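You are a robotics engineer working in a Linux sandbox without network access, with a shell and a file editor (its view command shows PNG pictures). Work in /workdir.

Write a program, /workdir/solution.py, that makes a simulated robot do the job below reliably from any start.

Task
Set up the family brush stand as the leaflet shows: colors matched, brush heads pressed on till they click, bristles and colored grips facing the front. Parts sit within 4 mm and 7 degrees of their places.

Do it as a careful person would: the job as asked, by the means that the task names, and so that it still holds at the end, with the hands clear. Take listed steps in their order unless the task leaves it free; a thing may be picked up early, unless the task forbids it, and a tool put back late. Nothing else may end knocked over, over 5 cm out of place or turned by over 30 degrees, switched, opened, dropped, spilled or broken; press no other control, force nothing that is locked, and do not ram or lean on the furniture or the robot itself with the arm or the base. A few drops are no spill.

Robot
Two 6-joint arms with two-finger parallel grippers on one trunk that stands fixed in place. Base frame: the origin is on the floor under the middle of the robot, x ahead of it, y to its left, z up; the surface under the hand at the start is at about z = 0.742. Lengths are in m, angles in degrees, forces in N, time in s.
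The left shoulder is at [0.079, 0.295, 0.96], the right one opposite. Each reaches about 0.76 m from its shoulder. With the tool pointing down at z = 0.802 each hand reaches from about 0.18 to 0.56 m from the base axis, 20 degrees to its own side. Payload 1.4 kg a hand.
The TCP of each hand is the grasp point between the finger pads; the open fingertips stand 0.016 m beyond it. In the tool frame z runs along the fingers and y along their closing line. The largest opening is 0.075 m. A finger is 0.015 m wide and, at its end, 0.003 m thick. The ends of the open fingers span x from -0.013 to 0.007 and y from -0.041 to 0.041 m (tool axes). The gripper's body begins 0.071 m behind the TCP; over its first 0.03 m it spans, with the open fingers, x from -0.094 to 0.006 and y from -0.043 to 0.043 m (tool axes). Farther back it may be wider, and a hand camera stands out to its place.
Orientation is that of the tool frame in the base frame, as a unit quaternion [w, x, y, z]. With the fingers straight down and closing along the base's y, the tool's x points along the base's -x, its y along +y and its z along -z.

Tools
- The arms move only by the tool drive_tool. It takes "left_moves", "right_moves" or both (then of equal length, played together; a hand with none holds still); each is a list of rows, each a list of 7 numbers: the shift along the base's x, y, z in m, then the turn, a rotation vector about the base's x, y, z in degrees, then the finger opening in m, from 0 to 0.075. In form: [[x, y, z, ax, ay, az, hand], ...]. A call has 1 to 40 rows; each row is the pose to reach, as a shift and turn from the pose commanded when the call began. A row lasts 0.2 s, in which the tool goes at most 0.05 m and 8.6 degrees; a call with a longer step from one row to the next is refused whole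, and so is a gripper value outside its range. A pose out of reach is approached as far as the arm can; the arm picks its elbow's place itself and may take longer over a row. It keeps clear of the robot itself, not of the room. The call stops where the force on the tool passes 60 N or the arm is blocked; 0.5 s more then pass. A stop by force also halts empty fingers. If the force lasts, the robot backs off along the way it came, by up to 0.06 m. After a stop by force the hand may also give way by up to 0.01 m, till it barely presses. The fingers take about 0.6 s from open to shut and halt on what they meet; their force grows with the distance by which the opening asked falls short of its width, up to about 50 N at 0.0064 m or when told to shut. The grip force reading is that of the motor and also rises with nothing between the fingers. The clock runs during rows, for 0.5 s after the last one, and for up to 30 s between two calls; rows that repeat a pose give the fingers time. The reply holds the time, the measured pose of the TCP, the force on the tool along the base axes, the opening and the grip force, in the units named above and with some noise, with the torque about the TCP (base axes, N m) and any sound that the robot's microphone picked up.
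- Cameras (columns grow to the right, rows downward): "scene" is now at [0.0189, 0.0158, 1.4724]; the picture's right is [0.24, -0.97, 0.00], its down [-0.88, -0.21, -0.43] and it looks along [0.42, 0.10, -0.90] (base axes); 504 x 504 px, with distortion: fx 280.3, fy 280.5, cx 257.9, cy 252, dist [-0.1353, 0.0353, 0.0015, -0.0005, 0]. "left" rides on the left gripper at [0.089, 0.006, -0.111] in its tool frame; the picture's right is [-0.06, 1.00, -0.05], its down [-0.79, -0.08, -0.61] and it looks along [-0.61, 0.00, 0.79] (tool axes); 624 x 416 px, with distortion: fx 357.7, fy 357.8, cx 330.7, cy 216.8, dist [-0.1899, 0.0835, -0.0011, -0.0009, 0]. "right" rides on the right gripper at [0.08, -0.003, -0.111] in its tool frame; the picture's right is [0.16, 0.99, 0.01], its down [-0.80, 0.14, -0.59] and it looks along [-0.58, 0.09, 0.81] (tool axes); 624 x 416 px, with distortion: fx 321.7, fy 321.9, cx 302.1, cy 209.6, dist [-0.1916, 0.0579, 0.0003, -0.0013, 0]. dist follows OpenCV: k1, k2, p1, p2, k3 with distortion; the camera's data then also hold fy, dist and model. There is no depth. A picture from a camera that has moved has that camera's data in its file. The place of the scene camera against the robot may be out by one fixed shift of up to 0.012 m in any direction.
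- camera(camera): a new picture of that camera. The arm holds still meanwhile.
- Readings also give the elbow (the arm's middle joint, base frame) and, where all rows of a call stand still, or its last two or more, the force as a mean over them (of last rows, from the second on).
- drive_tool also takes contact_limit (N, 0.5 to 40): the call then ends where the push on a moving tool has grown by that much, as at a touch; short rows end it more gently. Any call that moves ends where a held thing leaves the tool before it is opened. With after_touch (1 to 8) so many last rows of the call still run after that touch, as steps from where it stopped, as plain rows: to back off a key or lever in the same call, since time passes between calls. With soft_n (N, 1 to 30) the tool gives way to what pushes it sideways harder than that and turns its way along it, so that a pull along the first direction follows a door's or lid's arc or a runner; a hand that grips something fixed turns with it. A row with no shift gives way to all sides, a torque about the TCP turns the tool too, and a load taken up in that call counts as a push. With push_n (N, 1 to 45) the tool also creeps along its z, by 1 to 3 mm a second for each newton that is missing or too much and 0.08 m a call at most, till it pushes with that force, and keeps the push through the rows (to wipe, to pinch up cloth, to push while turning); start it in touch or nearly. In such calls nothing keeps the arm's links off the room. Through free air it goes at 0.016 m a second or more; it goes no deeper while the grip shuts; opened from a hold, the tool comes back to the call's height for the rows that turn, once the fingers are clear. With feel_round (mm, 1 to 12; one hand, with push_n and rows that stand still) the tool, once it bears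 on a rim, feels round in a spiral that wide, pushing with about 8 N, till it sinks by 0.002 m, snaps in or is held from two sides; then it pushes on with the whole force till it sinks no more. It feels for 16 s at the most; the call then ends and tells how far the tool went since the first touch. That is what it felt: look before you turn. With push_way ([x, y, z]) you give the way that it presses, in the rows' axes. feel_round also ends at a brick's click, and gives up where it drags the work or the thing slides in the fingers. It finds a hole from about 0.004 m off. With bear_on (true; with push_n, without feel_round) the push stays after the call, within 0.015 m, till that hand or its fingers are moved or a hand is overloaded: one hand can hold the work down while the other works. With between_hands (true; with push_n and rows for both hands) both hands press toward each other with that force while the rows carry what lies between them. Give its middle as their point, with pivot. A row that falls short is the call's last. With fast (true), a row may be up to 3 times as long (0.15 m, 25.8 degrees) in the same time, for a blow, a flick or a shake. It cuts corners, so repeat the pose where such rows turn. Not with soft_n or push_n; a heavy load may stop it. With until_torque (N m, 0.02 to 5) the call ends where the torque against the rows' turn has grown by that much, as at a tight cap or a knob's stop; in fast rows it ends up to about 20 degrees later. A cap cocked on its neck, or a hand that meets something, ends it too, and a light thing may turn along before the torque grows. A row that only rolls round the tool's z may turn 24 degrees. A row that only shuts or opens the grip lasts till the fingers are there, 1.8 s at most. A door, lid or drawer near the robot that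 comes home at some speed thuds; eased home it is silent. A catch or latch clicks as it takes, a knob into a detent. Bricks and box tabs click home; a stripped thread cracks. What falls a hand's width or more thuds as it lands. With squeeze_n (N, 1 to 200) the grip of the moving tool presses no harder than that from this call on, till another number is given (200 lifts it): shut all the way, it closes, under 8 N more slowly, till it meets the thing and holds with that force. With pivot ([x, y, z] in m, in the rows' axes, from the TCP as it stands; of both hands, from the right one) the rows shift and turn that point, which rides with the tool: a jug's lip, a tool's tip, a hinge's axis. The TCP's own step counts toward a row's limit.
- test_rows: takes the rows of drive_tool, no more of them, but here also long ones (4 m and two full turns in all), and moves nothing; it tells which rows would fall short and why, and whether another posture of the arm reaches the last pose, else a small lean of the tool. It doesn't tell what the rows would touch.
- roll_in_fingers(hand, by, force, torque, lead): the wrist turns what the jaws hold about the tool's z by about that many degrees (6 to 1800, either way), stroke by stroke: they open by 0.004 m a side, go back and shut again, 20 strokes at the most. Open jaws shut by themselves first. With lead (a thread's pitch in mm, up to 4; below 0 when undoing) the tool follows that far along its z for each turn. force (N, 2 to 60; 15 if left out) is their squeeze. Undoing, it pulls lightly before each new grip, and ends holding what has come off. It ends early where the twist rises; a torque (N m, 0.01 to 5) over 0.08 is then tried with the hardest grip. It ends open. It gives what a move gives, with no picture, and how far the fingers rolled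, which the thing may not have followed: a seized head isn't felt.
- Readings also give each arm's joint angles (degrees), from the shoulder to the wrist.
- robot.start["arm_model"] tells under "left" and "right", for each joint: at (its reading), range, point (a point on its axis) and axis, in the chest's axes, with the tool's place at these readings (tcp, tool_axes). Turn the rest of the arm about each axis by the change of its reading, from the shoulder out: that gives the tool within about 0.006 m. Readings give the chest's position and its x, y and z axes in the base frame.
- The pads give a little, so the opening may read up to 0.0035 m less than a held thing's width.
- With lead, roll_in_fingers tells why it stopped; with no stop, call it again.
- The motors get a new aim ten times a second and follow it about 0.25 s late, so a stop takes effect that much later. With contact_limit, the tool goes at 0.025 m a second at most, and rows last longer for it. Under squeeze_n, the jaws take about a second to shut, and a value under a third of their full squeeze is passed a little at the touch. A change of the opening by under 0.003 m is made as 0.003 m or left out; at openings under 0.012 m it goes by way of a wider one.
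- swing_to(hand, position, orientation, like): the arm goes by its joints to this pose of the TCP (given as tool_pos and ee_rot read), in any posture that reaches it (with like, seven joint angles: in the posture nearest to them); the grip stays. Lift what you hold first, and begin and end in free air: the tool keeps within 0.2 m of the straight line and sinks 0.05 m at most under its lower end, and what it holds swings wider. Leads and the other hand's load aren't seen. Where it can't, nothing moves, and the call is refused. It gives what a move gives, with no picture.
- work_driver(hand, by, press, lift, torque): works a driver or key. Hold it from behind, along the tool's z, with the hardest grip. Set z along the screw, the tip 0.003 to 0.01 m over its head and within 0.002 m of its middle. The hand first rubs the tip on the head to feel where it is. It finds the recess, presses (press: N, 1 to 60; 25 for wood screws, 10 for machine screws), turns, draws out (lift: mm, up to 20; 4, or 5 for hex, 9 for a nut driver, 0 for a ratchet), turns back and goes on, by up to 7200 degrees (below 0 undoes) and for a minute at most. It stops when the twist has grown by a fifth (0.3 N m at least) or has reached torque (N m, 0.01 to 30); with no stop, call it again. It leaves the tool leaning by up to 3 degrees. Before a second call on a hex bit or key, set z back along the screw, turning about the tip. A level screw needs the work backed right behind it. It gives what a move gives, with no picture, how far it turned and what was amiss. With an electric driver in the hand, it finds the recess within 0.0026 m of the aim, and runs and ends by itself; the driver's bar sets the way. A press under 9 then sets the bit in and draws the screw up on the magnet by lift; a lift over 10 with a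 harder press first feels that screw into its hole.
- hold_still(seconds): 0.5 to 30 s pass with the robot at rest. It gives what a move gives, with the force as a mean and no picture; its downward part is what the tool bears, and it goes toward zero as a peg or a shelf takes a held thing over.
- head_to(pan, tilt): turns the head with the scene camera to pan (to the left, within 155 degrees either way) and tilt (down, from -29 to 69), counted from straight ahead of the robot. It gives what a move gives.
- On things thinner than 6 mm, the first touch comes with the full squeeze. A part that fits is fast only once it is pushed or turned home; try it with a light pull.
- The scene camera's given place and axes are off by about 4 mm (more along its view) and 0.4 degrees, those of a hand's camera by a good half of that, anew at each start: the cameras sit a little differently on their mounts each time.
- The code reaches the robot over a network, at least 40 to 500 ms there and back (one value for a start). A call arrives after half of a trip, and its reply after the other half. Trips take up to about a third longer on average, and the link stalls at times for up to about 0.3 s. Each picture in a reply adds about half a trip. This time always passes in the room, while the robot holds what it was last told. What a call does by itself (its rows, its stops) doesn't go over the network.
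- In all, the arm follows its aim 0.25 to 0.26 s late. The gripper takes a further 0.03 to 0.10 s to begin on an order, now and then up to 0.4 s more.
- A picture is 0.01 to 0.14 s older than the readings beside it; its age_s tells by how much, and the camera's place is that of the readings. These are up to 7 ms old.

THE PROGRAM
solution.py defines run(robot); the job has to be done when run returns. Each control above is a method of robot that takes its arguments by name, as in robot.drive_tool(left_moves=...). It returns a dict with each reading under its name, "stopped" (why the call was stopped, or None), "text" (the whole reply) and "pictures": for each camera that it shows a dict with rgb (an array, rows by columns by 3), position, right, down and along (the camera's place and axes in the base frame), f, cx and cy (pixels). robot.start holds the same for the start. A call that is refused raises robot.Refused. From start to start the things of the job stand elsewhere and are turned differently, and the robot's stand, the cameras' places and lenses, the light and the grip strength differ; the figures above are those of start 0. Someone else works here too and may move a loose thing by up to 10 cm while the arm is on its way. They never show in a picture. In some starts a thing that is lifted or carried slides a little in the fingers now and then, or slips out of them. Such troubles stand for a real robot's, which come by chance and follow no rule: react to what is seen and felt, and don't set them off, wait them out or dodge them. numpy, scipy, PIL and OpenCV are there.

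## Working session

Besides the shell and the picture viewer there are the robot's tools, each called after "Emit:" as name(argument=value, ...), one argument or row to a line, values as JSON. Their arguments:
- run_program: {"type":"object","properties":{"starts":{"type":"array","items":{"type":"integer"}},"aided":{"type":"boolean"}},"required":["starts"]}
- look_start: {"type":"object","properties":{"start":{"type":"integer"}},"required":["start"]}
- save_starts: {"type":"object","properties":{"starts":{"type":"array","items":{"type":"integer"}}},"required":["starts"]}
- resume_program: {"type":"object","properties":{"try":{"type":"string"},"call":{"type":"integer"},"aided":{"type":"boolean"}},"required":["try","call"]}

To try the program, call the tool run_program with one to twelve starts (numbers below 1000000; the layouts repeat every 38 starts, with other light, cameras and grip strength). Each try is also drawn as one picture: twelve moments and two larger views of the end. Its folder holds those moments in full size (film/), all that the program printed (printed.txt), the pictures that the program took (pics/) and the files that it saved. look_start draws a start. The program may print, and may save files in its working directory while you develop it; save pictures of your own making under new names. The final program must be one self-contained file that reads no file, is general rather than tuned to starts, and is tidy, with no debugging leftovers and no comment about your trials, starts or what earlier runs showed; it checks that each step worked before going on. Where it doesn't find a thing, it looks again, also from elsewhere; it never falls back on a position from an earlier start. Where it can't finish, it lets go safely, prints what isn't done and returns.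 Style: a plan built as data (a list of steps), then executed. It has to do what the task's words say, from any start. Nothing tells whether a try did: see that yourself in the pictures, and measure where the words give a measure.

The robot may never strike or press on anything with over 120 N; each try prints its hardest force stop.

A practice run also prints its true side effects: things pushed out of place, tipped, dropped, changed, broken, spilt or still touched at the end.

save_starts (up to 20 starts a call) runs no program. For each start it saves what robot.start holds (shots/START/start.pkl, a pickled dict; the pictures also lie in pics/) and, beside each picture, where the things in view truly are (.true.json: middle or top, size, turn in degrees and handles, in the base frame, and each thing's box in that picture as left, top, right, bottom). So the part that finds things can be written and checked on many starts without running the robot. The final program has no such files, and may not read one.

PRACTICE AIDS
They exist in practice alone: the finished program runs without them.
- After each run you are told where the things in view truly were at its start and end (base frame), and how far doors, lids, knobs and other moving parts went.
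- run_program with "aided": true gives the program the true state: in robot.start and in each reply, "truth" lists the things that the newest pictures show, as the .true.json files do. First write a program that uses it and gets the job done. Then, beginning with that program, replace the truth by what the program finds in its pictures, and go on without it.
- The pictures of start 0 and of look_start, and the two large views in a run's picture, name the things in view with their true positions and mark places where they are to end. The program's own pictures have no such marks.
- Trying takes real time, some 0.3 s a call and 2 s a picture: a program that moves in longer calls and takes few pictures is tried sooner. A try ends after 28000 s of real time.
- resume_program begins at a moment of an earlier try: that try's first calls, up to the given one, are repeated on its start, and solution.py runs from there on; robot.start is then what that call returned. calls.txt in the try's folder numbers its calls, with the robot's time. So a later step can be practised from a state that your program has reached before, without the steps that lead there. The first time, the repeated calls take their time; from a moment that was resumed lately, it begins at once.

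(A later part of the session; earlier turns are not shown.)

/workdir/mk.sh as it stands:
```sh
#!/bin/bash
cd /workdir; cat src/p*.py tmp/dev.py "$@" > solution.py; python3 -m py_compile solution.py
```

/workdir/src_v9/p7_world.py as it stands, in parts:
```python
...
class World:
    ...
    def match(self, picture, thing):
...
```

```bash
cd /workdir && cat src/p7_world.py
```

```text
# ---------------------------------------------------------------- the world

RANKS = ('stand', 'tray', 'leaflet', 'cup', 'handle', 'floss', 'ring', 'head', 'saucer')
SCENERY = ('tray', 'leaflet')
DRIFT = [0.04, 0.04, 0, 0, 0, 0.02]
CREEP = [0.06, 0.06, 0.06, 0.08, 0.08, 0.08]
STIRRED = np.array([3, 3, 0.1, 0.1, 0.1, 4])
SLID = np.array([3, 0.15, 3, 0.3, 4, 0.3])
SLIPS = [(8, 0.2, 0), (0, 0.7, 0), (2, 0.7, 11), (2, 0.7, -11), (8, 2, 0)]
ROCKED = np.array([0.5, 0.5, 0.1, 0.3, 0.3, 4])
MOVED_BY = 130
# How well a thing has to match to count as found, and to be followed from picture to picture.
FIND_MERIT = dict(zip(RANKS, (1.45, 1.15, 1.6, 1.7, 1.5, 1.75, 1.95, 1.65, 1.45)))
FOLLOW_MERIT, FAINT_MERIT, HELD_MERIT = 1.15, 0.95, 0.85
# A held thing looks alike in all pictures, so the errors in its distance do not average out.
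HELD_VAGUENESS = np.array([1, 1, 8, 1, 1, 1])


class World:
    """The robot and what it knows of the things on the table."""

    def __init__(self, robot):
        self.robot, self.state = robot, Filter()
        self.arms = {side: Arm(robot, self.state, side) for side in SIDES}
        self.arms['left'].other, self.arms['right'].other = self.arms['right'], self.arms['left']
        self.overview = Camera(self.state, 'scene', robot.start['pictures']['scene'])
        self.table_slot = self.state.add([8], 742)
        self.things, self.fingers = [], Thing(self.state, 'fingers')
        self.fingers.put(np.eye(4), np.zeros(6))

    def add(self, kind, colour=None):
        self.things.append(Thing(self.state, kind, colour))
        return self.things[-1]

    def named(self, *names):
        return [thing for name in names for thing in self.things if name in (thing.name, thing.kind)]

    def located(self):
        return sorted((t for t in self.things if t.located()), key=lambda t: (t.in_hand(), RANKS.index(t.kind)))

    def table(self):
        return self.state.x[self.table_slot[0]]

    def unknown_height(self, points):
        """How high the things whose places are not known may stand at these points."""
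        heights = 0
        for thing in self.things:
            if not thing.located() and thing.kind not in SCENERY:
                near = thing.base is None or norm(points[..., :2] - thing.place()[:2]) < thing.radius + MOVED_BY
                foot = thing.place()[2] - self.table() if thing.seated() else TRAY_FLOOR
                heights = np.maximum(heights, near * (foot + thing.height))
        return heights

    def furnish(self, tray, kind):
        """Gives a tray its collars or pegs, on the side where the things of that kind stand."""
        if np.median([carry(inverse(tray.pose()), thing.place())[1] for thing in self.named(kind)]) < 0:
            tray.base = tray.base @ turn(2, 180)
        tray.set_shape(fittings(kind) + shape('tray', None))

    def rest(self, thing):
        """Tells the filter that the thing stands square on what is under it, if it seems to.

        A head may stand a little higher, on the foot of a peg.
        """
        frame, spread = thing.pose(), 2 if thing.kind == 'head' else 0
        height = self.table() + spread + (self.support(frame[:3, 3]) if thing.radius < 50 else 0)
        errors = difference(shift(*frame[:2, 3], height) @ turn(2, yaw(frame)), frame)[2:5]
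        if thing.radius > 50 or abs(errors[0]) < 2.5 + spread and tilt(frame) < 3:
            rows = thing.rows()[2:5] - self.state.pick(self.table_slot, np.eye(3)[:, :1])
            self.state.tell(rows, errors, [0.1 + spread, 0.1, 0.1] if thing.radius < 50 else [0.05, 0.02, 0.02])

    def shoot(self, camera):
        return self.develop(camera, self.robot.camera(camera=camera.name)['pictures'][camera.name])

    def develop(self, camera, data):
        """Prepares a picture. The first ones of the empty fingers tell how the camera sits on its hand."""
        picture, arm = camera.receive(data), camera.arm
        if arm and not arm.held and arm.gap > 18 and camera.finger_views < 4:
            fingers = self.fingers
            fingers.solids, fingers.holder = finger_edges(arm.gap), arm
            view, rows = camera.view(fingers)
            match = Match(picture, fingers.solids, view, self.state.covariance(rows), [], 1.6)
            if match.good:
                self.absorb(picture, fingers, match)
                camera.finger_views += 1
        if arm:
            camera.block_fingers(picture)
        return picture

    def screens(self, camera, thing, frame):
        """The solids that may hide the thing from the camera if it is at frame."""
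        back, result = inverse(camera.pose()), []
        sight = carry(back @ frame, [0, 0, thing.height / 2])
        for other in self.located():
            view = back @ other.pose()
            middle = carry(view, [0, 0, other.height / 2])
            aside = norm(middle - sight * np.clip(middle @ sight / (sight @ sight), 0, 1))
            if other is not thing and other.kind != 'leaflet' and aside < sum(
                    np.hypot(t.radius, t.height / 2) for t in (thing, other)):
                result += [(solid, view) for solid in other.bodies]
        if thing.kind == 'handle' and not thing.holder and upright(frame):
            result.append((HOLDER, back @ frame))
        return result

    def match(self, picture, thing):
        view, rows = picture.camera.view(thing)
        solids = thing.solids if thing.doubt() < 12 else thing.bodies
        screens = self.screens(picture.camera, thing, thing.pose())
        least = HELD_MERIT if thing.in_hand() else FIND_MERIT[thing.kind] - 0.3
        follow = min(least, FAINT_MERIT if thing.kind == 'saucer' else FOLLOW_MERIT)
        return Match(picture, solids, view, self.state.covariance(rows), screens, (follow, least),
                     HELD_VAGUENESS if thing.in_hand() else 1)

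    def match_widely(self, picture, thing, match, anchored):
        """Tries whether the thing, or the hand with the camera, has moved more than expected."""
        state, arm, before = self.state, picture.camera.arm, self.state.P.copy()
        scale = [1, 1, 0, 0, 0, 0.3] if thing.radius > 50 else [1, 1, 1, 1, 1, 4 if thing.kind == 'head' else 1]
        thing.loosen(ROCKED if thing.seated() else STIRRED * scale)
        if arm and not anchored:
            state.loosen(arm.slack, 3 * SLACK)
        return self.rematch(picture, thing, match, 0.25, before)

    def match_slid(self, picture, thing, match):
        """Tries whether the thing has slid or swung in the fingers."""
        size = np.clip(thing.height / 60, 0.2, 1)
        for drop, scale, swing in SLIPS[:1 if match.quality > 0.85 else None]:
            before, base, plain = self.state.P.copy(), thing.base, match
            thing.let_slide(scale * SLID * [size, 1, size, 1, 1, 1], size * drop, swing)
            match = self.rematch(picture, thing, match, 0.33 if scale > 0.2 else 0.22, before)
            if match is plain:
                thing.base = base
        return match

    def rematch(self, picture, thing, match, gain, before):
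        """Keeps the loosened filter only if it gives a match that is better by gain."""
        wider = self.match(picture, thing)
        needed = max(match.merit + (gain if match.surprise < 30 else -0.05), FOLLOW_MERIT)
        needed += wider.surprise * (1 - wider.quality) / 50
        if wider.good and wider.count > max(0.5 * match.count, 25) and wider.merit > needed:
            return wider
        self.state.P = before
        return match

    def absorb(self, picture, thing, match):
        """Tells the filter of a match. A tray's outline is vague, and a head's says little about its turn."""
        state, start = self.state, match.start
        trust = np.eye(6) * (0.15 if thing.kind == 'tray' and picture.camera.arm else 1)
        if thing.kind == 'head':
            axis = np.r_[0, 0, 0, 12 * start[:3, 2]]
            trust = np.linalg.inv(np.eye(6) + match.information @ np.outer(axis, axis))
        x, P = state.x.copy(), state.P
        for _ in range(2):
            view, rows = picture.camera.view(thing)
            curved = difference(view, start) - rows @ (state.x - x)
            state.x, state.P = x, P
            state.update(rows, trust @ match.information, trust @ (match.pull - match.information @ curved))

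    def take_in(self, picture, thing, match):
        """Absorbs a match and reads the marks that tell which way the thing faces.

        A held thing keeps its frame, because the hand's way has been planned for that frame.
        """
        self.absorb(picture, thing, match)
        reader = {'handle': self.read_grip, 'head': self.read_tufts, 'floss': self.read_label}.get(thing.kind)
        if reader and not thing.in_hand():
            reader(picture, thing, match)

    def study(self, picture):
        """Fits everything that the picture should show. Returns the match for each such thing."""
        matches, anchored = {}, False
        for thing in self.located():
            middle = carry(inverse(picture.camera.pose()), thing.middle())
            if thing.kind == 'leaflet' or middle[2] < 0.3 * norm(middle) or picture.camera.arm and norm(middle) > 520:
                continue
            thing.loosen(CREEP if thing.in_hand() else DRIFT)
            match = self.match(picture, thing)
            if match.count < 14:
                continue
            if thing.in_hand():
                match = self.match_slid(picture, thing, match)
            elif (match.quality < 0.7 or not match.good) and match.share > 0.3:
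                match = self.match_widely(picture, thing, match, anchored)
            if match.good:
                self.take_in(picture, thing, match)
                anchored |= thing.kind != 'tray' and match.count > 100
            clear = match.good or match.quality < 0.5 or not thing.seated()
            shown = match.share > 0.5 and match.count > 30 or match.quality < 0.33 and match.count > 120
            if clear and shown and picture.camera.arm:
                thing.seen, thing.missed = thing.seen + match.good, 0 if match.good else thing.missed + 1
            matches[thing] = match
        return matches

    def coat(self, picture, handle, view, paint, heights):
        """How much of the paint the handle shows at each angle, and how much of the handle is in sight there."""
        points = on_round(ROUND[:, None], 14.1, np.array(heights))
        eye = inverse(view)[:3, 3]
        pixels = picture.project(carry(view, points))
        shown = picture.shows(pixels) & ((unit((eye - points)[..., :2]) * unit(points[..., :2])).sum(-1) > 0.35)
        for solid, frame in self.screens(picture.camera, handle, picture.camera.pose() @ view):
            back = inverse(frame)
            shown[shown] = ~solid.hides(carry(back @ view, points[shown]), back[:3, 3])
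        return (sample(paint, pixels) * shown).mean(1), shown.mean(1)

    def colour_of(self, picture, thing, view):
        """The colour of the ring or handle that is seen there, if it is clear."""
        if thing.kind == 'ring':
            pixels = picture.project(carry(view, on_round(ROUND[::8], 7.3, thing.height)))
            amounts = [sample(picture.paint(colour), pixels).sum() for colour in COLOURS]
        else:
            amounts = [max(self.coat(picture, thing, view, paint, heights)[0].sum()
                           for heights in ([BAND - 2], [BAND], [BAND + 2], GRIP_HEIGHTS))
                       for paint in map(picture.tinted, COLOURS)]
        first, second = np.sort(amounts)[:0:-1]
        return COLOURS[np.argmax(amounts)] if first > 3 + 2 * second else None

    def read_grip(self, picture, handle, match):
        """Turns the handle's frame to where its coloured grip is, or must be since it is nowhere else."""
        paint, shown = self.coat(picture, handle, match.view, picture.grip_like(handle.colour), GRIP_HEIGHTS)
        handle.votes += paint - 0.4 * shown - 0.3 * shown * handle.votes
        fits = (np.abs(wrap(ROUND[:, None] - ROUND)) < GRIP_ANGLE) @ handle.votes
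        likely = ROUND[fits > fits.max() - 0.6]
        if handle.doubt() > 7 or fits[np.abs(wrap(ROUND)) < 10].max() < fits.max() - 3:
            likely = wrap(likely - ROUND[fits.argmax()])
            steps = fits.argmax() + round(likely.mean() / ROUND[1])
            handle.votes = np.roll(handle.votes, -steps)
            handle.face(steps * ROUND[1], 5 + likely.std())
        elif paint.sum() > 8 and norm(match.view[:3, 3]) < 330:
            handle.readings += 1

    def read_bristles(self, picture, head):
        """Tries all the ways that a head may face, and keeps the one that fits best."""
        view, rows = picture.camera.view(head)
        covariance = self.state.covariance(rows) + both(view) @ np.diag(np.square([1, 1, 1, 0, 0, 15])) @ both(view).T
        screens = self.screens(picture.camera, head, head.pose())
        match = max((Match(picture, head.solids, view @ turn(2, angle), covariance, screens, FOLLOW_MERIT)
                     for angle in range(0, 360, 30)), key=lambda match: (match.good, match.merit))
        if match.good:
            head.face(yaw(inverse(view) @ match.view), 6)
            head.loosen([0.5, 0.5, 0.5, 0, 0, 0])
            head.readings, match = 0, self.match(picture, head)
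        if match.good:
            self.take_in(picture, head, match)

    def read_tufts(self, picture, head, match):
        """Measures a head's turn by the stripes that its tufts make when they are seen from above."""
        view, angle = picture.camera.view(head)[0], 0
        eye = inverse(view)[:3, 3] - BRUSH[:3, 3]
        if norm(eye) > 230 or eye[2] < 0.55 * norm(eye) or match.share < 0.6:
            return
        slopes = [cv2.Scharr(picture.smooth, -1, *order) for order in ((1, 0), (0, 1))]
        side = on_round(*grid(ROUND, [5.6], np.linspace(4.6, 8.6, 9)))
        for _ in range(2):
            frame = view @ turn(2, angle) @ BRUSH
            points = carry(frame, side[(unit(inverse(frame)[:3, 3] - side) * unit(side * [1, 1, 0])).sum(1) > 0.45])
            pixels, angles = picture.project(points), angle + np.arange(-25, 25, 0.25)
            gradients = np.stack([sample(slope, pixels) for slope in slopes], -1)
            ways = unit(picture.project(points + (view @ turn(2, angles))[:, None, :3, 1]) - pixels)
            misfits = (np.einsum('anj,ncj->anc', ways, gradients) ** 2).sum((1, 2))
            angle = angles[misfits.argmin()]
        if picture.shows(pixels).all() and misfits.min() < 0.045 * (gradients ** 2).sum() and abs(angle) < 25:
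            if (head.readings or head.seated()) and abs(angle) < 5:
                self.state.tell(head.turn_row(), [angle], [1.2])
                head.readings += 1
            else:
                head.face(angle, 1.5)
                head.readings = 1

    def read_label(self, picture, floss, match):
        """Turns the frame of a floss box that may have tumbled, so that the lettering is at its top."""
        facing = unit(inverse(match.view)[:3, 3])[0]
        if not floss.holder and abs(facing) > 0.4 and match.share > 0.95:
            word = np.c_[(*grid([9 * np.sign(facing)], np.arange(-14, 15), np.arange(30, 36)),)]
            turns = shift(z=floss.height / 2) @ turn(0, [0, 90, 180, 270]) @ shift(z=-floss.height / 2)
            paleness = -sample(picture.hsv[1].copy(), picture.project(carry(match.view @ turns, word))).mean(1)
            if paleness.max() > paleness[0] + 0.03:
                floss.base = floss.base @ turns[paleness.argmax()]
                floss.loosen([2, 2, 2, 1, 1, 1])

    def suppose(self, picture, thing, bearer, offset):
        """Takes the thing to be at that offset from the bearer, if this fits the picture best."""
        frame, least = bearer.pose() @ offset, FIND_MERIT[thing.kind] - 0.45
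        match = Match(picture, thing.solids, inverse(picture.camera.pose()) @ frame, 0.4 * np.eye(6),
                      self.screens(picture.camera, thing, frame), least)
        if match.good and not (thing.known and self.match(picture, thing).merit > match.merit + 0.1):
            thing.put(offset, [0.4] * 6)
            thing.holder = bearer
            thing.pass_to(None)

    def support(self, places):
        """How high over the table the surface is at a place, or at each of many."""
        heights = np.zeros(np.shape(places)[:-1])
        for thing in self.located():
            if thing.kind in ('stand', 'tray'):
                over = thing.bodies[-1].distance(carry(inverse(thing.pose()), places) * [1, 1, 0] + 3 * UP) < 0
                heights = np.maximum(heights, over * (DECK if thing.kind == 'stand' else TRAY_FLOOR))
        return heights

    def guesses(self, picture, thing, centre, radius, fallen):
        """The poses of the upright or fallen thing near centre that fit the picture best, and how coarse they are."""
        eye, centre = picture.camera.pose(), np.r_[centre[:2], self.table()]
        pixel, size = norm(centre - eye[:3, 3]) / picture.focal[0], thing.radius + fallen * thing.height / 12
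        blur = 1 if size < 6 * pixel else 2 if size < 20 * pixel else 4
        step, tile = 1.3 * blur * pixel, 0.2 * pixel * picture.focal[0]
        if fallen:
            posture, size, period = lying(thing), max(thing.radius, thing.height / 2), 360
        else:
            posture, period = np.eye(4), 0 if thing.kind in ('handle', 'head') else SYMMETRY.get(thing.kind, 0)
        angles = np.linspace(-90, period - 90, int(period * RAD * size / step / 1.5) + 1, endpoint=False)
        if thing.kind == 'leaflet':
            angles = np.arange(-130, -49, 5)
        cells = np.arange(-tile / 2, tile / 2, step)
        moves = np.c_[(*grid(cells, cells, [0]),)]
        tiles, found = np.arange(-(radius // tile) - 1, radius // tile + 2) * tile, []
        for place in centre + np.c_[(*grid(tiles, tiles, [0]),)]:
            spot = carry(inverse(eye) @ pose(place) @ posture, thing.height / 2 * UP)
            if (norm(place - centre) > radius + tile / 2 or spot[2] < 60 or picture.camera.arm and norm(spot) > 500
                    or (np.abs(picture.project(spot) - picture.size / 2) > picture.size / 2 + 20).any()):
                continue
            levels = self.support(place + moves) * (thing.radius < 50)
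            for angle in angles:
                frame = pose(place) @ turn(2, angle) @ posture
                view, shifts = inverse(eye) @ frame, moves + np.outer(levels, UP)
                outline = Outline(picture, thing.bodies, view, cropped=False)
                scores = outline.scores(view, np.c_[shifts @ eye[:3, :3], 0 * shifts], blur, 60)
                for _ in range(2):
                    best = shifts[scores.argmax()]
                    found.append((scores.max(), pose(best) @ frame))
                    scores[norm(shifts - best) < 15] = -1
        found = [frame for _, frame in sorted(found, key=lambda item: -item[0])[:150] if self.has_room(thing, frame)]
        rise, lean = (10, 7) if fallen else (0.5, 0.2) if thing.base is None or thing.radius > 50 else (2, 3)
        return found[:6], [step, step, rise, lean, lean, 0.5 * period / len(angles)]

    def has_room(self, thing, frame):
        for other in self.located():
            spot = carry(inverse(other.pose()), frame[:3, 3])
            if other.kind == 'leaflet' and spot[1] > 0 and abs(spot[0]) < 330:
                return False
            alike = other.kind == thing.kind or not {thing.kind, other.kind} & {'stand', *SCENERY}
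            if other is not thing and alike and abs(spot[2]) < 20 and norm(spot) < 8 + 0.55 * (thing.radius + other.radius):
                return False
        return True

    def belongs_to_stand(self, eye, thing, match):
        """Whether the match is in line with one of the stand's sockets, which resemble some of the parts."""
        beyond = carry(eye, 3 * carry(match.view, match.outline.rows[:, :3]))
        for stand in self.located():
            if stand.kind == 'stand' and thing.kind not in SCENERY:
                back = inverse(stand.pose())
                hidden = [solid.hides(carry(back, beyond), carry(back, eye[:3, 3])) for solid in stand.bodies]
                return np.any(hidden, 0).mean() > 0.5 and match.quality < 0.8
        return False

    def candidates(self, picture, thing, centre, radius, fallen):
        """Matches the thing at each of the best guesses."""
        frames, sigmas = self.guesses(picture, thing, centre, radius, fallen)
        eye = picture.camera.pose()
        for frame in frames:
            screens, view = self.screens(picture.camera, thing, frame), inverse(eye) @ frame
            axis = np.r_[0, 0, 0, view[:3, 2]] * (30 if thing.kind == 'head' else 0)
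            covariance = both(eye).T @ np.diag(np.square(sigmas)) @ both(eye) + np.outer(axis, axis)
            for angle in range(0, 360, 90 if thing.kind == 'head' else 360):
                yield Match(picture, thing.bodies, view @ turn(2, angle), covariance, screens, FIND_MERIT[thing.kind])

    def find(self, picture, thing, centre, radius):
        """Looks for a thing whose place is not known. A part that has got lost may also have fallen over."""
        eye, matches = picture.camera.pose(), list(self.candidates(picture, thing, centre, radius, False))
        if thing.base is not None and thing.height > 0.6 * thing.radius and thing.kind not in SCENERY:
            matches += self.candidates(picture, thing, centre, radius, True)
        for match in sorted(matches, key=lambda match: -match.merit - 0.15 * upright(eye @ match.view)):
            if (match.good and match.share > 0.55 and self.has_room(thing, eye @ match.view)
                    and not self.belongs_to_stand(eye, thing, match)
                    and (not thing.colour or self.colour_of(picture, thing, match.view) == thing.colour)):
                thing.put(eye @ match.view, [25, 25, 12, 10, 10, 10])
                thing.seen = int(bool(picture.camera.arm))
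                self.rest(thing)
                self.take_in(picture, thing, match)
                return match
        return None
```

View /workdir/tmp/a.png

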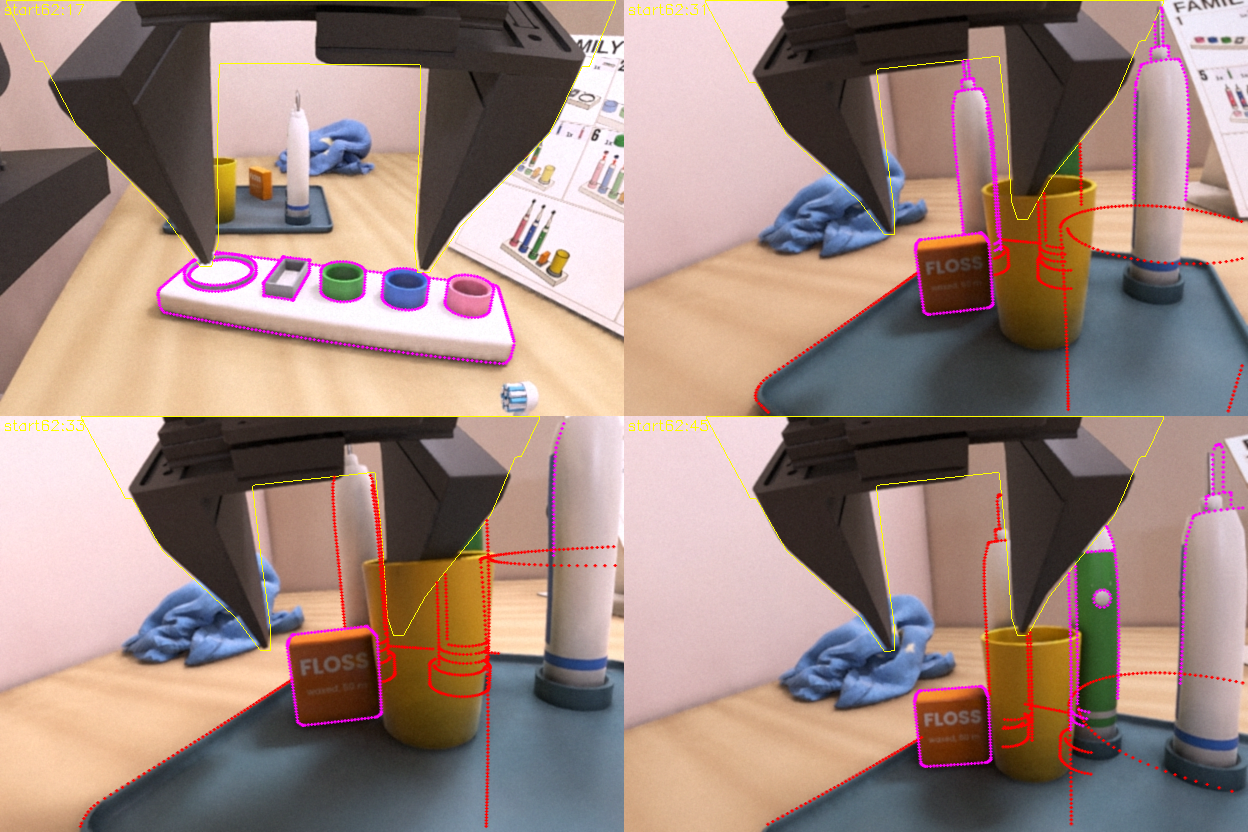

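```bash
cd /workdir && sed -n 1,215p src/p8_planning.py
```

```text
# ---------------------------------------------------------------- planning

class Hold:
    """How a kind of thing is held, how deep it sits in its place and how much play it has there.

    heights maps those of the fingertips over the thing's foot to a cost. widths maps the hand's
    azimuth against the thing to the thing's width; a round thing has one width for all azimuths.
    """

    def __init__(self, heights, widths, squeeze, depth, play, bite=0, leans=(0,), room=8):
        self.heights, self.squeeze, self.bite, self.leans = heights, squeeze, bite, leans
        self.depth, self.play, self.room = depth, play, room
        self.widths = widths if isinstance(widths, dict) else dict.fromkeys(np.arange(0, 360, 7.5), widths)


HOLDS = {'floss': Hold({24: 0, 33: 2}, {0: 44, 90: 18, 180: 44, 270: 18}, squeeze=15, depth=12, play=0.8),
         'saucer': Hold({7.3: 0}, 56, squeeze=12, depth=5, play=0.5),
         'cup': Hold({56: 0}, 55, squeeze=10, depth=12, play=2, bite=3),
         'handle': Hold({55: 0, 72: 0, 88: 0}, 28, squeeze=30, depth=18, play=0.5, bite=6),
         'ring': Hold({0.8: 0, 4.8: 10}, 18, squeeze=10, depth=30, play=0.4, leans=(0, 5, 10, 15)),
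         'head': Hold({6: 0, 14: 3}, dict.fromkeys(range(0, 360, 6), 14), squeeze=25, depth=22, play=0.2, room=13)}
HOOK = Hold({4.2: 0}, 0, squeeze=10, depth=0, play=0, room=0)
PITCHES = np.arange(0, 91, 5)
# The cost of a head's grasp by the angle between its bristles and the fingers' faces. The head has ten sides:
# it may roll if it is held by two edges, and a finger turns it if it meets the bristles aslant.
ROLL_COSTS = {0: 2.5, 6: 2, 12: 0.6, 18: 0, 24: 0.6, 30: 3, 36: 14, 54: 14, 60: 6, 66: 3, 90: 2}
TRAVEL_ROOM, LIFT, HOVER = 28, 32, 14
# Balls that cover the forearm and the wrist, by the number of their joint's frame.
ARM_BALLS = {2: [(135, 0, 60, 30, 0), (190, 0, 60, 30, 0)],
             3: [(0, 0, 0, 44, 0), (50, 0, -25, 38, 0), (70, 0, -72, 44, 0)]}


def hand_balls(arm):
    """Rows of x, y, z, radius and finger side for balls that cover the hand, with its fingers shut."""
    balls = []
    for z in (15, 8, 0, -11.6, -22, -32, -42, -55, -69):
        back, thick = (np.interp(-z, -FINGER[:, 0], FINGER[:, k]) for k in (1, 2))
        radius = thick / 2
        for x in np.linspace(FINGER_FRONT - 0.6 * radius, back + 0.6 * radius, 3 if z > 5 else 5):
            balls += [(x, side * radius, min(z, 14), radius, side) for side in (1, -1)]
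    balls += [(-44 - side * x, side * 21, -72, 9, side) for x in (30, 44) for side in (1, -1)]
    balls += [(x, y, -86, 18, 0) for x in (-81, -56, -31, -6) for y in (-30, 0, 30)]
    balls += [(-44, 0, z, 33, 0) for z in (-115, -140, -166, -195)]
    lens = carry(arm.camera.local(), [0, 0, -5])
    return np.array(balls + [(*lens, 20, 0)] + [(x, lens[1], -125, 13, 0) for x in (5, 30, 55)])


def thing_balls(thing, frame):
    """Balls that cover a thing at that pose."""
    if thing.height > 3 * thing.radius:
        points, radius = np.outer(np.linspace(thing.radius / 2, thing.height - thing.radius, 12), UP), thing.radius
    else:
        points, radius = on_round(*grid(np.arange(0, 360, 30), [thing.radius], [0, thing.height])), 0
    return np.c_[carry(frame, points), np.tile([radius, 0], (len(points), 1))]


def trunk_distance(points):
    """How far the points are from the robot's trunk and from its shoulders."""
    x, y, z = points[..., 0], np.abs(points[..., 1]), points[..., 2]
    trunk = np.maximum(np.maximum(x - 173, y - 440), z - 870)
    return np.minimum(trunk, np.maximum(np.hypot(x - 60, y - 300) - 75, z - 1030))


def clearance(world, tools, balls, gaps, ignore=None, over=None):
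    """The least distance between the hand and anything else, for each of the tool's poses.

    With over, only what stands higher than that counts, and the rims of the trays.
    """
    local = balls[:, :3] + np.multiply.outer(np.multiply.outer(gaps, balls[:, 4]), [0, 0.5, 0])
    points = carry(tools, local)
    room = points[..., 2] - (0 if over else world.table() + world.unknown_height(points))
    room = np.minimum(room, trunk_distance(points))
    for thing in world.located():
        if thing is not ignore and not thing.in_hand():
            frame = thing.pose()
            near = norm(points - thing.middle()) < np.hypot(1.42 * thing.radius, thing.height / 2) + 70
            inside = carry(inverse(frame), points[near])
            for solid in thing.bodies:
                rim = over and solid.colour == 'teal'
                if rim or not (over and upright(frame) and carry(frame @ solid.at, solid.high)[2] < over):
                    room[near] = np.minimum(room[near], solid.distance(inside, TRAY_RIM if rim else 0))
    return (room - balls[:, 3]).min(-1)


def arm_clearance(world, arm, tools, balls, gaps, ignore=None):
    """Like clearance, for the hand together with its wrist and forearm."""
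    frames = links(arm.side, arm.solve(tools))
    rooms = [clearance(world, arm.floor() @ frames[k], np.array(covers), 0) for k, covers in ARM_BALLS.items()]
    return np.minimum(clearance(world, tools, balls, gaps, ignore), np.min(rooms, 0))


def viewpoint(world, arm, target, distance, azimuth, pitch):
    """The free pose of the tool that comes nearest to that view of the target, and how far it falls short."""
    farther, aside, steeper, roll = grid([0, -40, 20, 45, 80, 130, 200], np.arange(-180, 180, 12),
                                         np.arange(0, 71, 10) - pitch, [0, 50, -50, 100, -100])
    sight = arm.camera.local() @ turn(0, 12.4)
    axes = aim(azimuth + aside, pitch + steeper) @ pose(axes=sight[:3, :3])
    tools = pose(target) @ axes @ turn(2, roll) @ shift(z=-distance - farther) @ inverse(sight)
    shortfall = (farther / 50) ** 2 + (aside / 30) ** 2 + (steeper / 20) ** 2 + np.abs(roll) / 30
    reached = np.nonzero(joint_margin(arm.solve(tools)) > 3)[0]
    for batch in np.array_split(reached[shortfall[reached].argsort()], 8):
        free = batch[arm_clearance(world, arm, tools[batch], hand_balls(arm), 75) > 22] if len(batch) else ()
        if len(free):
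            return shortfall[free[0]], tools[free[0]]
    return np.inf, None


def route(world, arm, goal):
    """Joint angles to pass through on the way to goal, so that the hand keeps away from everything."""
    balls = np.vstack([hand_balls(arm)] + ([thing_balls(arm.held, arm.held.local())] if arm.held else []))
    ends = arm.poses([arm.q, goal])
    end_rooms = arm_clearance(world, arm, ends, balls, arm.gap)

    def cost(a, b):
        length = norm(np.subtract(b, a) * [9, 9, 6, 4, 3, 2])
        tools = arm.poses(np.linspace(a, b, int(length / 18) + 3))
        from_ends = norm(norm((tools[:, None] - ends) * [70, 70, 70, 1]))
        wanted = np.minimum((end_rooms - 2 + 0.2 * from_ends).min(1), TRAVEL_ROOM)
        lack = wanted - arm_clearance(world, arm, tools, balls, arm.gap)
        return length + 40 + 20 * max(lack.max(), 0) ** 2, length

    direct, length = cost(arm.q, goal)
    if direct < length + 100:
        return [goal]
    vias = []
    for tool in (ends[0], ends[1], arm.poses((arm.q + goal) / 2)):
        outward = unit((tool[:3, 3] - shoulder(arm.side)) * [1, 1, 0])
        for up, back, lean in zip(*grid([20, 70, 130, 200], [0, 70, 160], [0, 25])):
            q = arm.solve(nudge(tool, np.r_[up * UP - back * outward, lean * np.cross(outward, UP)]))
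            if joint_margin(q) > 1:
                vias.append(q)
    leaving, arriving = ([cost(end, via)[0] for via in vias] for end in (arm.q, goal))
    choices = [(direct, [goal])] + [(a + b, [via, goal]) for a, b, via in zip(leaving, arriving, vias)]
    if min(total for total, _ in choices) > length + 500:
        heights = links(arm.side, vias)[-1][:, 2, 3] if vias else 0
        firsts, seconds = (np.argsort(costs - 3 * heights)[:7] for costs in (leaving, arriving))
        choices += [(leaving[i] + cost(vias[i], vias[j])[0] + arriving[j], [vias[i], vias[j], goal])
                    for i in firsts for j in seconds]
    total, path = min(choices, key=lambda choice: choice[0])
    if total > length + 7000:
        raise Trouble('there is no free way for the hand')
    return path


class Grasps:
    """All the ways for an arm to hold a thing at a given pose, with a cost for each.

    The arrays run over azimuth (against the thing), pitch and height. With reverse, the hand
    comes from the thing's foot.
    """

    def __init__(self, world, arm, thing, frame, lift, reverse=False, hold=None):
        hold = hold or HOLDS[thing.kind]
        self.arm, self.thing, self.azimuths = arm, thing, np.array(list(hold.widths))
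        azimuth, pitch, height = np.meshgrid(self.azimuths, PITCHES, list(hold.heights), indexing='ij')
        self.widths = np.array(list(hold.widths.values()))[:, None, None] + 0 * pitch
        self.openings = np.minimum(self.widths + 2 * hold.room, 75)
        self.grasps = (turn(2, azimuth) @ shift(hold.bite * np.sin(pitch * RAD), 0, height + 8 * reverse)
                       @ turn(0, 180 * reverse) @ aim(0, pitch)
                       @ shift(-np.interp(pitch, [0, 45], [1.4, 6.4]), 0, -FINGER[0, 0]))
        self.backs = np.minimum((thing.radius + 22) / np.sin(np.maximum(pitch, 1) * RAD),
                                (thing.height - height + max(hold.depth, 22)) / np.cos(pitch * RAD))
        tools = frame @ self.grasps
        stations = np.array([tools, tools @ shift(z=-self.backs / 2), tools @ shift(z=-self.backs), shift(z=lift) @ tools])
        angles = arm.solve(stations)
        self.costs = np.full(pitch.shape, np.inf)
        chosen = (joint_margin(angles).min(0) > 1.5) & (np.abs(tools[..., 2, 1]) < 0.3) & (tools[..., 2, 2] < 0.05)
        if chosen.any():
            self.costs[chosen] = (self.tightness(world, frame, stations[:, chosen], chosen)
                                  + self.awkwardness(angles[:, chosen]) + self.blindness(world, frame, tools[chosen]))
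        self.costs += list(hold.heights.values()) + ((pitch - 20) / 50) ** 2
        if not upright(frame):      # both fingertips have to stay over the table
            self.costs += (tools[..., 2, 1] * self.openings / 2) ** 2
        self.rolling = (thing.kind == 'head') * np.interp(np.abs(wrap(azimuth + 90, 180)), *zip(*ROLL_COSTS.items()))
        for failure in thing.failures:
            self.costs += 6 * (norm(norm(tools[..., :3, :3] - failure[:3, :3])) < 0.45)

    def tightness(self, world, frame, stations, chosen):
        """The cost of coming near other things, or of pinching one of them too."""
        thing, balls, gaps = self.thing, hand_balls(self.arm), self.openings[chosen]
        tips, body = (balls[:, 2] > -5) & (balls[:, 4] != 0), balls[balls[:, 4] == 0]
        roots = balls[~tips & (balls[:, 4] != 0)]
        floor = frame[2, 3] if upright(frame) else world.table() + world.support(frame[:3, 3])
        rooms = [arm_clearance(world, self.arm, station, balls[~tips], gaps, thing) for station in stations]
        rooms += [clearance(world, stations[0], balls[tips], gaps - less, thing, floor + 5.5) + less / 8
                  for less in np.outer([0, 0.5, 1], gaps - self.widths[chosen])]
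        rooms += [2.5 * (clearance(world, stations[0], roots, self.widths[chosen], thing, floor + 5.5) - 1.5)]
        rooms += [(solid.distance(carry(self.grasps[chosen], body[:, :3])) - body[:, 3]).min(1) + 3
                  for solid in thing.bodies]
        room = np.min(rooms, 0)
        return np.where(room > 0.5, 60 / np.clip(room, 0.5, 16) ** 1.5, np.inf)

    @staticmethod
    def awkwardness(angles):
        """The cost of joints near their ends, of a stretched arm and of a bent wrist."""
        stretch, bend = np.maximum(65 - angles[..., 2].min(0), 0), (angles[0, :, 4] - 90) / 55
        return 6 / joint_margin(angles).min(0) + (stretch / 15) ** 2 + bend ** 2 + bend ** 4 + (angles[0, :, 5] / 90) ** 2

    def blindness(self, world, frame, tools):
        """The cost of holding the thing so that the camera does not see it, or what is under it."""
        camera = self.arm.camera
        below = carry(inverse(tools @ camera.local()) @ frame, [-HOLDS[self.thing.kind].depth * UP])[:, 0]
        sight = np.linspace([*camera.local()[:3, 3], 0, 0], [0, 0, FINGER[0, 0], 0, 0], 10)[2:-2]
        hidden = 1 - clearance(world, tools, sight, 0, self.thing, frame[2, 3] + 20) / 10
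        return 5 * np.clip((-below[:, 1] / below[:, 2] - camera.scope) / 0.2, 0, 1) + 6 * np.clip(hidden, 0, 1)

    def best(self, costs):
        return self.pick(np.unravel_index(costs.argmin(), costs.shape))

    def pick(self, index):
        return Grasp(self.arm, self.grasps[index], self.widths[index], self.backs[index], self.openings[index])
```

```bash
cd /workdir && cat > tmp/nb.py <<'E'
import glob,re
n=0
for f in sorted(glob.glob('runs/04[4-9]*/out.txt')+glob.glob('runs/05*/out.txt')):
    L=open(f).read().splitlines()
    for i,l in enumerate(L):
        if l.strip().startswith('grasp '):
            n+=1; k=0
            for j in range(i+1,min(i+12,len(L))):
                m=re.match(r'\s+(\d+) [lr] ',L[j])
                if 'TROUBLE' in L[j]: break
                if m:
                    k+=1
                    if k>2: break
                    bad=[(a,int(c),float(q)) for a,c,q in re.findall(r'(\w+)!\((\d+),([\d.]+),',L[j]) if float(q)<0.4]
                    if bad: print(f.split('/')[1],l.strip()[:28],k,m.group(1),bad)
print(n)
E
python3 tmp/nb.py | cut -c1-150 | tail -70
```

```text
050_start45 grasp 494 blue ring right pi 1 498 [('bluering', 36, 0.06)]
050_start70 grasp 423 green ring left pi 1 425 [('greenring', 77, 0.05)]
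050_start70 grasp 540 head right pitch 1 1 543 [('saucer', 86, 0.29)]
052_start45 grasp 64 saucer left pitch 3 1 67 [('saucer', 258, 0.06)]
052_start49 grasp 245 green ring left pi 2 250 [('pinkring', 31, 0.35)]
052_start59 grasp 465 blue ring right pi 1 467 [('bluering', 87, 0.03)]
052_start62 grasp 27 floss left pitch 40 1 31 [('cup', 171, 0.17)]
052_start62 grasp 50 floss left pitch 40 1 53 [('cup', 139, 0.31), ('bluehandle', 143, 0.29)]
052_start62 grasp 50 floss left pitch 40 2 55 [('cup', 152, 0.09), ('greenhandle', 143, 0.38)]
332
```

```bash
cd /workdir && cat mkx.sh; cat tmp/x1.py; cat tmp/ed.py; tail -n +81 tmp/dev.py | cut -c1-220; sed -n 28,36p runs/052_start62/calls.txt | cut -c1-120
```

```text
#!/bin/sh
# mkx.sh run/sNNN experiment.py
cd /workdir; ./mk.sh; echo "SNAP='$1'" >> solution.py; cat $2 >> solution.py; python3 -m py_compile solution.py && echo ok
def experiment(robot):
    w=K.world; ring=w.named('pink ring')[0]; K.focus=[ring]
    tray=min(w.named('tray'),key=lambda t:norm(t.place()-ring.place()))
    seat=Seat(w.named('pink handle')[0],shift(z=SHOULDER))
    print('local',carry(inverse(tray.pose()),ring.place()))
    grasp=plan_carry(w,ring,seat.pose())[0]; arm=grasp.arm
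    K.grasp(ring,grasp)
    def tell(s):
        K.look(arm); print(s,arm.reply['right_force'],arm.reply['right_ft_torque'],round(arm.gap,1),'tool',round(180-tilt(arm.pose()),1),[(t['name'][-4:],t['centre'],t['tilt'],t['yaw']) for t in K.spy.now if t['name'] in('pink ring','brush head tray')])
    arm.grip(0,200); start=arm.pose()
    inward=unit(start[:3,1]*[1,1,0]); inward*=np.sign(inward@(tray.place()-ring.place())); print(inward,tray.pose()[:3,0])
    pivot=pose(ring.place()+11*inward); axis=np.cross(UP,inward)
    for a in (0,5,10,14,18,22,26,30):
        arm.bear([nudge(pivot,np.r_[0,0,0,axis*a])@inverse(pivot)@start]*2,[12]*2); tell(f'pry {a}')
    arm.rise(20); tell('up')
import glob
def F(k): return glob.glob(f'/workdir/src/p{k}_*.py')[0] if not str(k).endswith('.py') else '/workdir/'+k
def sub(k,a,b):
    f=F(k); s=open(f).read(); assert s.count(a)==1,(f,a,s.count(a)); open(f,'w').write(s.replace(a,b))
def between(k,a,b,new):
    f=F(k); s=open(f).read(); assert s.count(a)==1,(f,a,s.count(a)); i=s.index(a); j=s.index(b,i+1) if b else len(s); open(f,'w').write(s[:i]+new+s[j:])
        return r
    def survey(s):
        super().survey(); print('SURVEY',s.n(),*[f"{t.name.replace(' ','')}{t.seen}{fmt(nearest(s.world,t,list(s.seen.values())))}" for t in s.world.things])
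    def grasp(s,t,g):
        s.focus=[t]; print(' grasp',s.n(),t.name,g.arm.side,'pitch',round(np.arccos(-g.tool[2,2])/RAD),'z',round(g.tool[2,3]),'q',fmt(g.arm.solve(t.pose()@g.tool)),f'doubt {t.doubt():.1f}'); super().grasp(t,g)
        print('   gap',round(g.arm.gap,1),'in hand',fmt(difference(inverse(t.local()),g.tool)))
    def insert(s,t,seat):
        s.focus=[t,seat.bearer]; s.seat=seat; print(' insert',s.n(),t.name,f'ending {yaw(seat.offset):.0f},{tilt(seat.offset):.0f}'); return super().insert(t,seat)
    def sink(s,t,seat,h,*a,**k):
        r=super().sink(t,seat,h,*a,**k)
        if not r: print('  BLOCKED',s.n(),t.name,f'{seat.height(t):.1f} for {h}')
        return r
    def reach(s,t,g):
        if not g.width: s.focus=[t]; print(' hook',s.n(),t.name,g.arm.side,round(np.arccos(-g.tool[2,2])/RAD))
        return super().reach(t,g)
    def twist(s,t,a): print(' twist',s.n(),t.name,round(a,1)); return super().twist(t,a)
    def stand_on(s,t,p): print(' stand_on',s.n(),t.name,fmt(p[:3,3])); return super().stand_on(t,p)
    def inspect(s,t,*a,**k):
        s.focus=[t]; print('  inspect',t.name,f'doubt {t.doubt():.1f}'); return super().inspect(t,*a,**k)
    def work_on(s,t,seat):
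        try: r=super().work_on(t,seat)
        except Trouble as e: print('TROUBLE',s.n(),e,[f.name for f in traceback.extract_tb(e.__traceback__)][1:]); raise
        if r: s.focus=[t,seat.bearer]; s.seat=seat; print('DONE',s.n(),f'{s.spy.t:.0f}s',t.name,s.rel()); s.focus=[]
        return r
Worker=Debug; plain_run=run
def run(robot):
    try:
        if 'SNAP' in globals():
            Worker(robot); load_into(K.world,pickle.load(open('/workdir/runs/'+SNAP+'.pkl','rb'))[0],K)
        globals().get('experiment',plain_run)(robot)
    except Exception: traceback.print_exc(file=sys.stdout); raise
    finally: K.spy.dump()

def plain(o): return {k:(v.copy() if isinstance(v,np.ndarray) else v) for k,v in vars(o).items() if isinstance(v,(np.ndarray,int,float,str,bool,np.number,np.bool_)) or v is None}
def snapshot(w,k=None):
    d=dict(state=plain(w.state),w=plain(w),ov=plain(w.overview),arms={s:(plain(a),plain(a.camera)) for s,a in w.arms.items()},things=[(plain(t),t.holder and (t.holder.side if isinstance(t.holder,Arm) else w.things.index(
    if k: d['seats']={w.things.index(t):(w.things.index(s.bearer),s.offset) for t,s in k.seats.items()}; d['parked']=[a.side for a in k.parked]; g=k.last_grasp; d['grasp']=g and (g.arm.side,g.tool,g.width,g.back,g.openin
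    return d
def load_into(w,d,k=None):
    for p,h,*n in d['things']:
        t=w.add(p['kind'],p['colour']); t.known=True; vars(t).update({k:v for k,v in p.items() if k not in('radius','height')})
        if t.kind=='tray' and n and n[0]>1: t.set_shape(fittings('handle' if n[0]==4 else 'head')+shape('tray',None))
    vars(w.state).update(d['state']); vars(w).update(d['w']); vars(w.overview).update(d['ov'])
    for s,(a,c) in d['arms'].items(): vars(w.arms[s]).update(a); vars(w.arms[s].camera).update(c)
    for t,(p,h,*_) in zip(w.things,d['things']):
        if h in w.arms: t.holder=w.arms[h]; t.holder.held=t
        elif h is not None: t.holder=w.things[h]
    if k:
        k.seats={w.things[t]:Seat(w.things[b],o) for t,(b,o) in d['seats'].items()}; k.parked={w.arms[s] for s in d['parked']}; g=d['grasp']; k.last_grasp=g and Grasp(w.arms[g[0]],*(*g[1:],g[2]+16)[:4])
28 79.3 s drive_tool
29 80.7 s drive_tool
30 83.8 s drive_tool
31 84.1 s camera
32 87.9 s drive_tool
33 88.3 s camera
34 91.5 s drive_tool
35 91.9 s camera
36 94.4 s drive_tool
```

```bash
cd /workdir && sed -n 216,363p src/p8_planning.py; sed -n 36,42p src/p4_pictures.py
```

```text
class Grasp:
    """The tool's pose in the thing's frame, the thing's width, and the length and opening of the approach."""

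    def __init__(self, arm, tool, width, back, opening):
        self.arm, self.tool, self.width, self.back, self.opening = arm, tool, width, back, opening


class Transfers:
    """The best ways to carry a thing between two poses, one for each turn that it may be left with."""

    def __init__(self, thing, here, there):
        self.here, self.turns = here, here.azimuths
        self.costs, self.picks = np.full(len(self.turns), np.inf), {}
        for k in np.nonzero(here.widths[:, 0, 0] == here.widths[0, 0, 0])[0]:
            arrival = np.roll(there.costs + there.rolling, -k, 0)
            for lean in HOLDS[thing.kind].leans:
                skip = lean // PITCHES[1]
                costs = here.costs[:, :len(PITCHES) - skip] + arrival[:, skip:] + 0.9 * lean
                if costs.min() < self.costs[k]:
                    self.costs[k], self.picks[k] = costs.min(), (np.unravel_index(costs.argmin(), costs.shape), lean)

    def pick(self, k):
        """The grasp, and the thing's pose against its goal at the end."""
        index, lean = self.picks[k]
        azimuth = self.turns[index[0]]
        return self.here.pick(index), turn(2, azimuth + self.turns[k]) @ turn(1, -lean) @ turn(2, -azimuth)


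def turning_cost(thing, angles):
    left = np.abs(wrap(angles, SYMMETRY[thing.kind])) if thing.kind in SYMMETRY else 0 * angles
    return np.where(left > 1, np.inf if thing.kind == 'floss' else 3.5 + left / 25, 0)


def inland(world, points):
    """How far each point lies inside the area that the trays and the stand span, where the table is sure to be."""
    corners = [carry(thing.pose(), thing.bodies[-1].high * np.c_[(*grid([1, -1], [1, -1], [0]),)])[:, :2]
               for thing in world.located() if thing.kind in ('tray', 'stand')]
    hull = cv2.convexHull(np.vstack(corners).astype(np.float32))
    return np.array([cv2.pointPolygonTest(hull, (x, y), True) for x, y, _ in points])


def free_spots(world, thing):
    """Level places with room for the thing; the roomiest come first."""
    others, spots = [other for other in world.located() if other is not thing], []
    places = np.c_[(*grid(np.arange(200, 650, 15), np.arange(-500, 500, 15), [world.table()]),)]
    for place in places[inland(world, places) > thing.radius + 10]:
        levels = world.support(place + on_round(np.arange(0, 360, 60), thing.radius + 20, 0))
        if not np.ptp(levels) and levels[0] < DECK:
            spot = place + levels[0] * UP
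            room = min(solid.distance(carry(inverse(other.pose()), spot + 10 * UP)) for other in others
                       for solid in other.bodies[:-1 if other.kind == 'tray' else None])
            spots += [(room, spot)] * int(room > thing.radius + 20)
    apart = []
    for _, spot in sorted(spots, key=lambda item: -item[0]):
        if all(norm(spot - other) > 65 for other in apart):
            apart.append(spot)
    return apart


def standing_poses(world, thing):
    return [pose(place) @ turn(2, angle) for place in free_spots(world, thing)
            for angle in range(0, 180, 20 if thing.kind == 'floss' else 180)]


def lying_poses(world, thing):
    """Free poses to lay a fallen thing down in, so that it can be taken from another side."""
    poses, balls = [], thing_balls(thing, np.eye(4))
    for place in [] if upright(thing.pose()) else free_spots(world, thing):
        for frame in pose(place) @ turn(2, np.arange(0, 360, 45)) @ lying(thing):
            points = carry(frame, balls[:, :3])
            if (not np.ptp(world.support(points)) and inland(world, points).min() > 15
                    and clearance(world, frame, balls, 0, thing, place[2] + 5.5) > 8):
                poses.append(frame)
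    return poses[::len(poses) // 60 + 1]


class Stop:
    """A pose of a thing on its way. onward is the cost of the rest of the way, for each turn that it may have there."""

    def __init__(self, world, thing, frame, lift=LIFT):
        self.thing, self.frame, self.onward = thing, frame, np.inf
        self.grasps = {(arm, reverse): Grasps(world, arm, thing, frame, lift, reverse)
                       for arm in world.arms.values() for reverse in {False, not upright(frame)}}

    def ways(self, stops):
        """For each stop and way to hold the thing: the costs by its turn here and by what is added, and the transfers."""
        for stop in stops:
            for key in self.grasps.keys() & stop.grasps.keys():
                if max(self.grasps[key].costs.min(), stop.grasps[key].costs.min(), np.min(stop.onward)) < np.inf:
                    transfers = Transfers(self.thing, self.grasps[key], stop.grasps[key])
                    turns = np.arange(len(transfers.turns))
                    yield transfers.costs + stop.onward.take(turns[:, None] + turns, mode='wrap'), transfers, stop


def plan_carry(world, thing, goal):
    """How to carry the thing toward goal: the grasp, the ending, and the spot to set it down at first, if any."""
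    start, end = Stop(world, thing, thing.pose()), Stop(world, thing, goal, HOLDS[thing.kind].depth + HOVER)
    end.onward = turning_cost(thing, np.array(list(HOLDS[thing.kind].widths)))
    # A head has to stand somewhere first, to be turned the right way.
    stops = [end] if upright(start.frame) or thing.kind != 'head' else []
    options = list(start.ways(stops))
    for poses, following in ((standing_poses, [end]), (lying_poses, stops)):
        if min((costs[0].min() for costs, _, _ in options), default=np.inf) > (16 if poses is standing_poses else 45):
            added = [Stop(world, thing, frame) for frame in poses(world, thing)]
            for stop in added:
                for costs, _, _ in stop.ways(following):
                    stop.onward = np.minimum(stop.onward, costs.min(1) + 5)
            stops += added
            options += start.ways(added)
    costs, transfers, stop = min(options, key=lambda option: option[0][0].min(), default=([[np.inf]], None, None))
    if np.min(costs[0]) == np.inf:
        raise Trouble(f'neither hand can bring the {thing.name} to its place')
    return *transfers.pick(costs[0].argmin()), None if stop is end else stop.frame


def plan_stroke(world, thing, angle):
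    """The best grasp to turn a thing in its place toward angle, and how far it can turn it."""
    way, best = int(np.sign(angle)), (0, None, 0)
    for arm in world.arms.values():
        grasps = Grasps(world, arm, thing, thing.pose(), 3)
        costs, step = grasps.costs, grasps.azimuths[1]
        for count in range(1, int(abs(angle) / step) + 2):
            costs = np.maximum(costs, np.roll(grasps.costs, -way * count, 0))
            amount = min(count * step, abs(angle))
            worth = 1 / np.ceil(abs(angle) / amount) / ((costs + grasps.rolling).min() + 4)
            if worth > best[0]:
                best = (worth, grasps.best(costs + grasps.rolling), way * amount)
    if not best[1]:
        raise Trouble(f'neither hand can turn the {thing.name}')
    return best[1:]


def plan_draw(world, ring):
    """For a ring that is too hemmed in to be gripped: how to hook it, and the shift that frees it."""
    start, middle = ring.pose(), np.array([[0, 0, ring.height / 2, ring.radius, 0]])
    arm = min(world.arms.values(), key=lambda arm: norm(ring.place() - shoulder(arm.side)))
    options = [(min(Grasps(world, either, ring, start, LIFT).costs.min() for either in (arm, arm.other)), None, None)]
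    if options[0][0] > 12:
        hooks = Grasps(world, arm, ring, start, LIFT, hold=HOOK)
        for way in on_round(*grid(np.arange(0, 360, 15), [14, 28], [0])):
            frames = shift(*np.linspace(0, way, 6).T) @ start
            rooms = clearance(world, frames, middle, 0, ring, start[2, 3] + 3)
            if rooms.min() > min(rooms[0] - 0.5, 3):
                costs = np.maximum(hooks.costs, Grasps(world, arm, ring, frames[-1], LIFT, hold=HOOK).costs)
                costs += ((PITCHES[:, None] - 40) / 4) ** 2
                grip = Grasps(world, arm, ring, frames[-1], LIFT).costs.min()
                options.append((5 + costs.min() / 3 + norm(way) / 30 + grip, hooks.best(costs), way))
    return min(options, key=lambda option: option[0])[1:]
        self.hsv = hue, saturation, value = np.moveaxis(cv2.cvtColor(self.smooth / 255, cv2.COLOR_RGB2HSV), 2, 0)
        wooden = (hue > 10) & (hue < 68) & (value > 0.5) & (saturation > 0.22) & (saturation < 0.62)
        self.wood = np.percentile(np.append(saturation[wooden], 0.4), 65)
        self.cast = np.percentile(np.append(saturation[(hue > 190) & (hue < 240) & (saturation < 0.42)], [0] * 9000), 75)
        self.maps = {}

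    def project(self, points):
```

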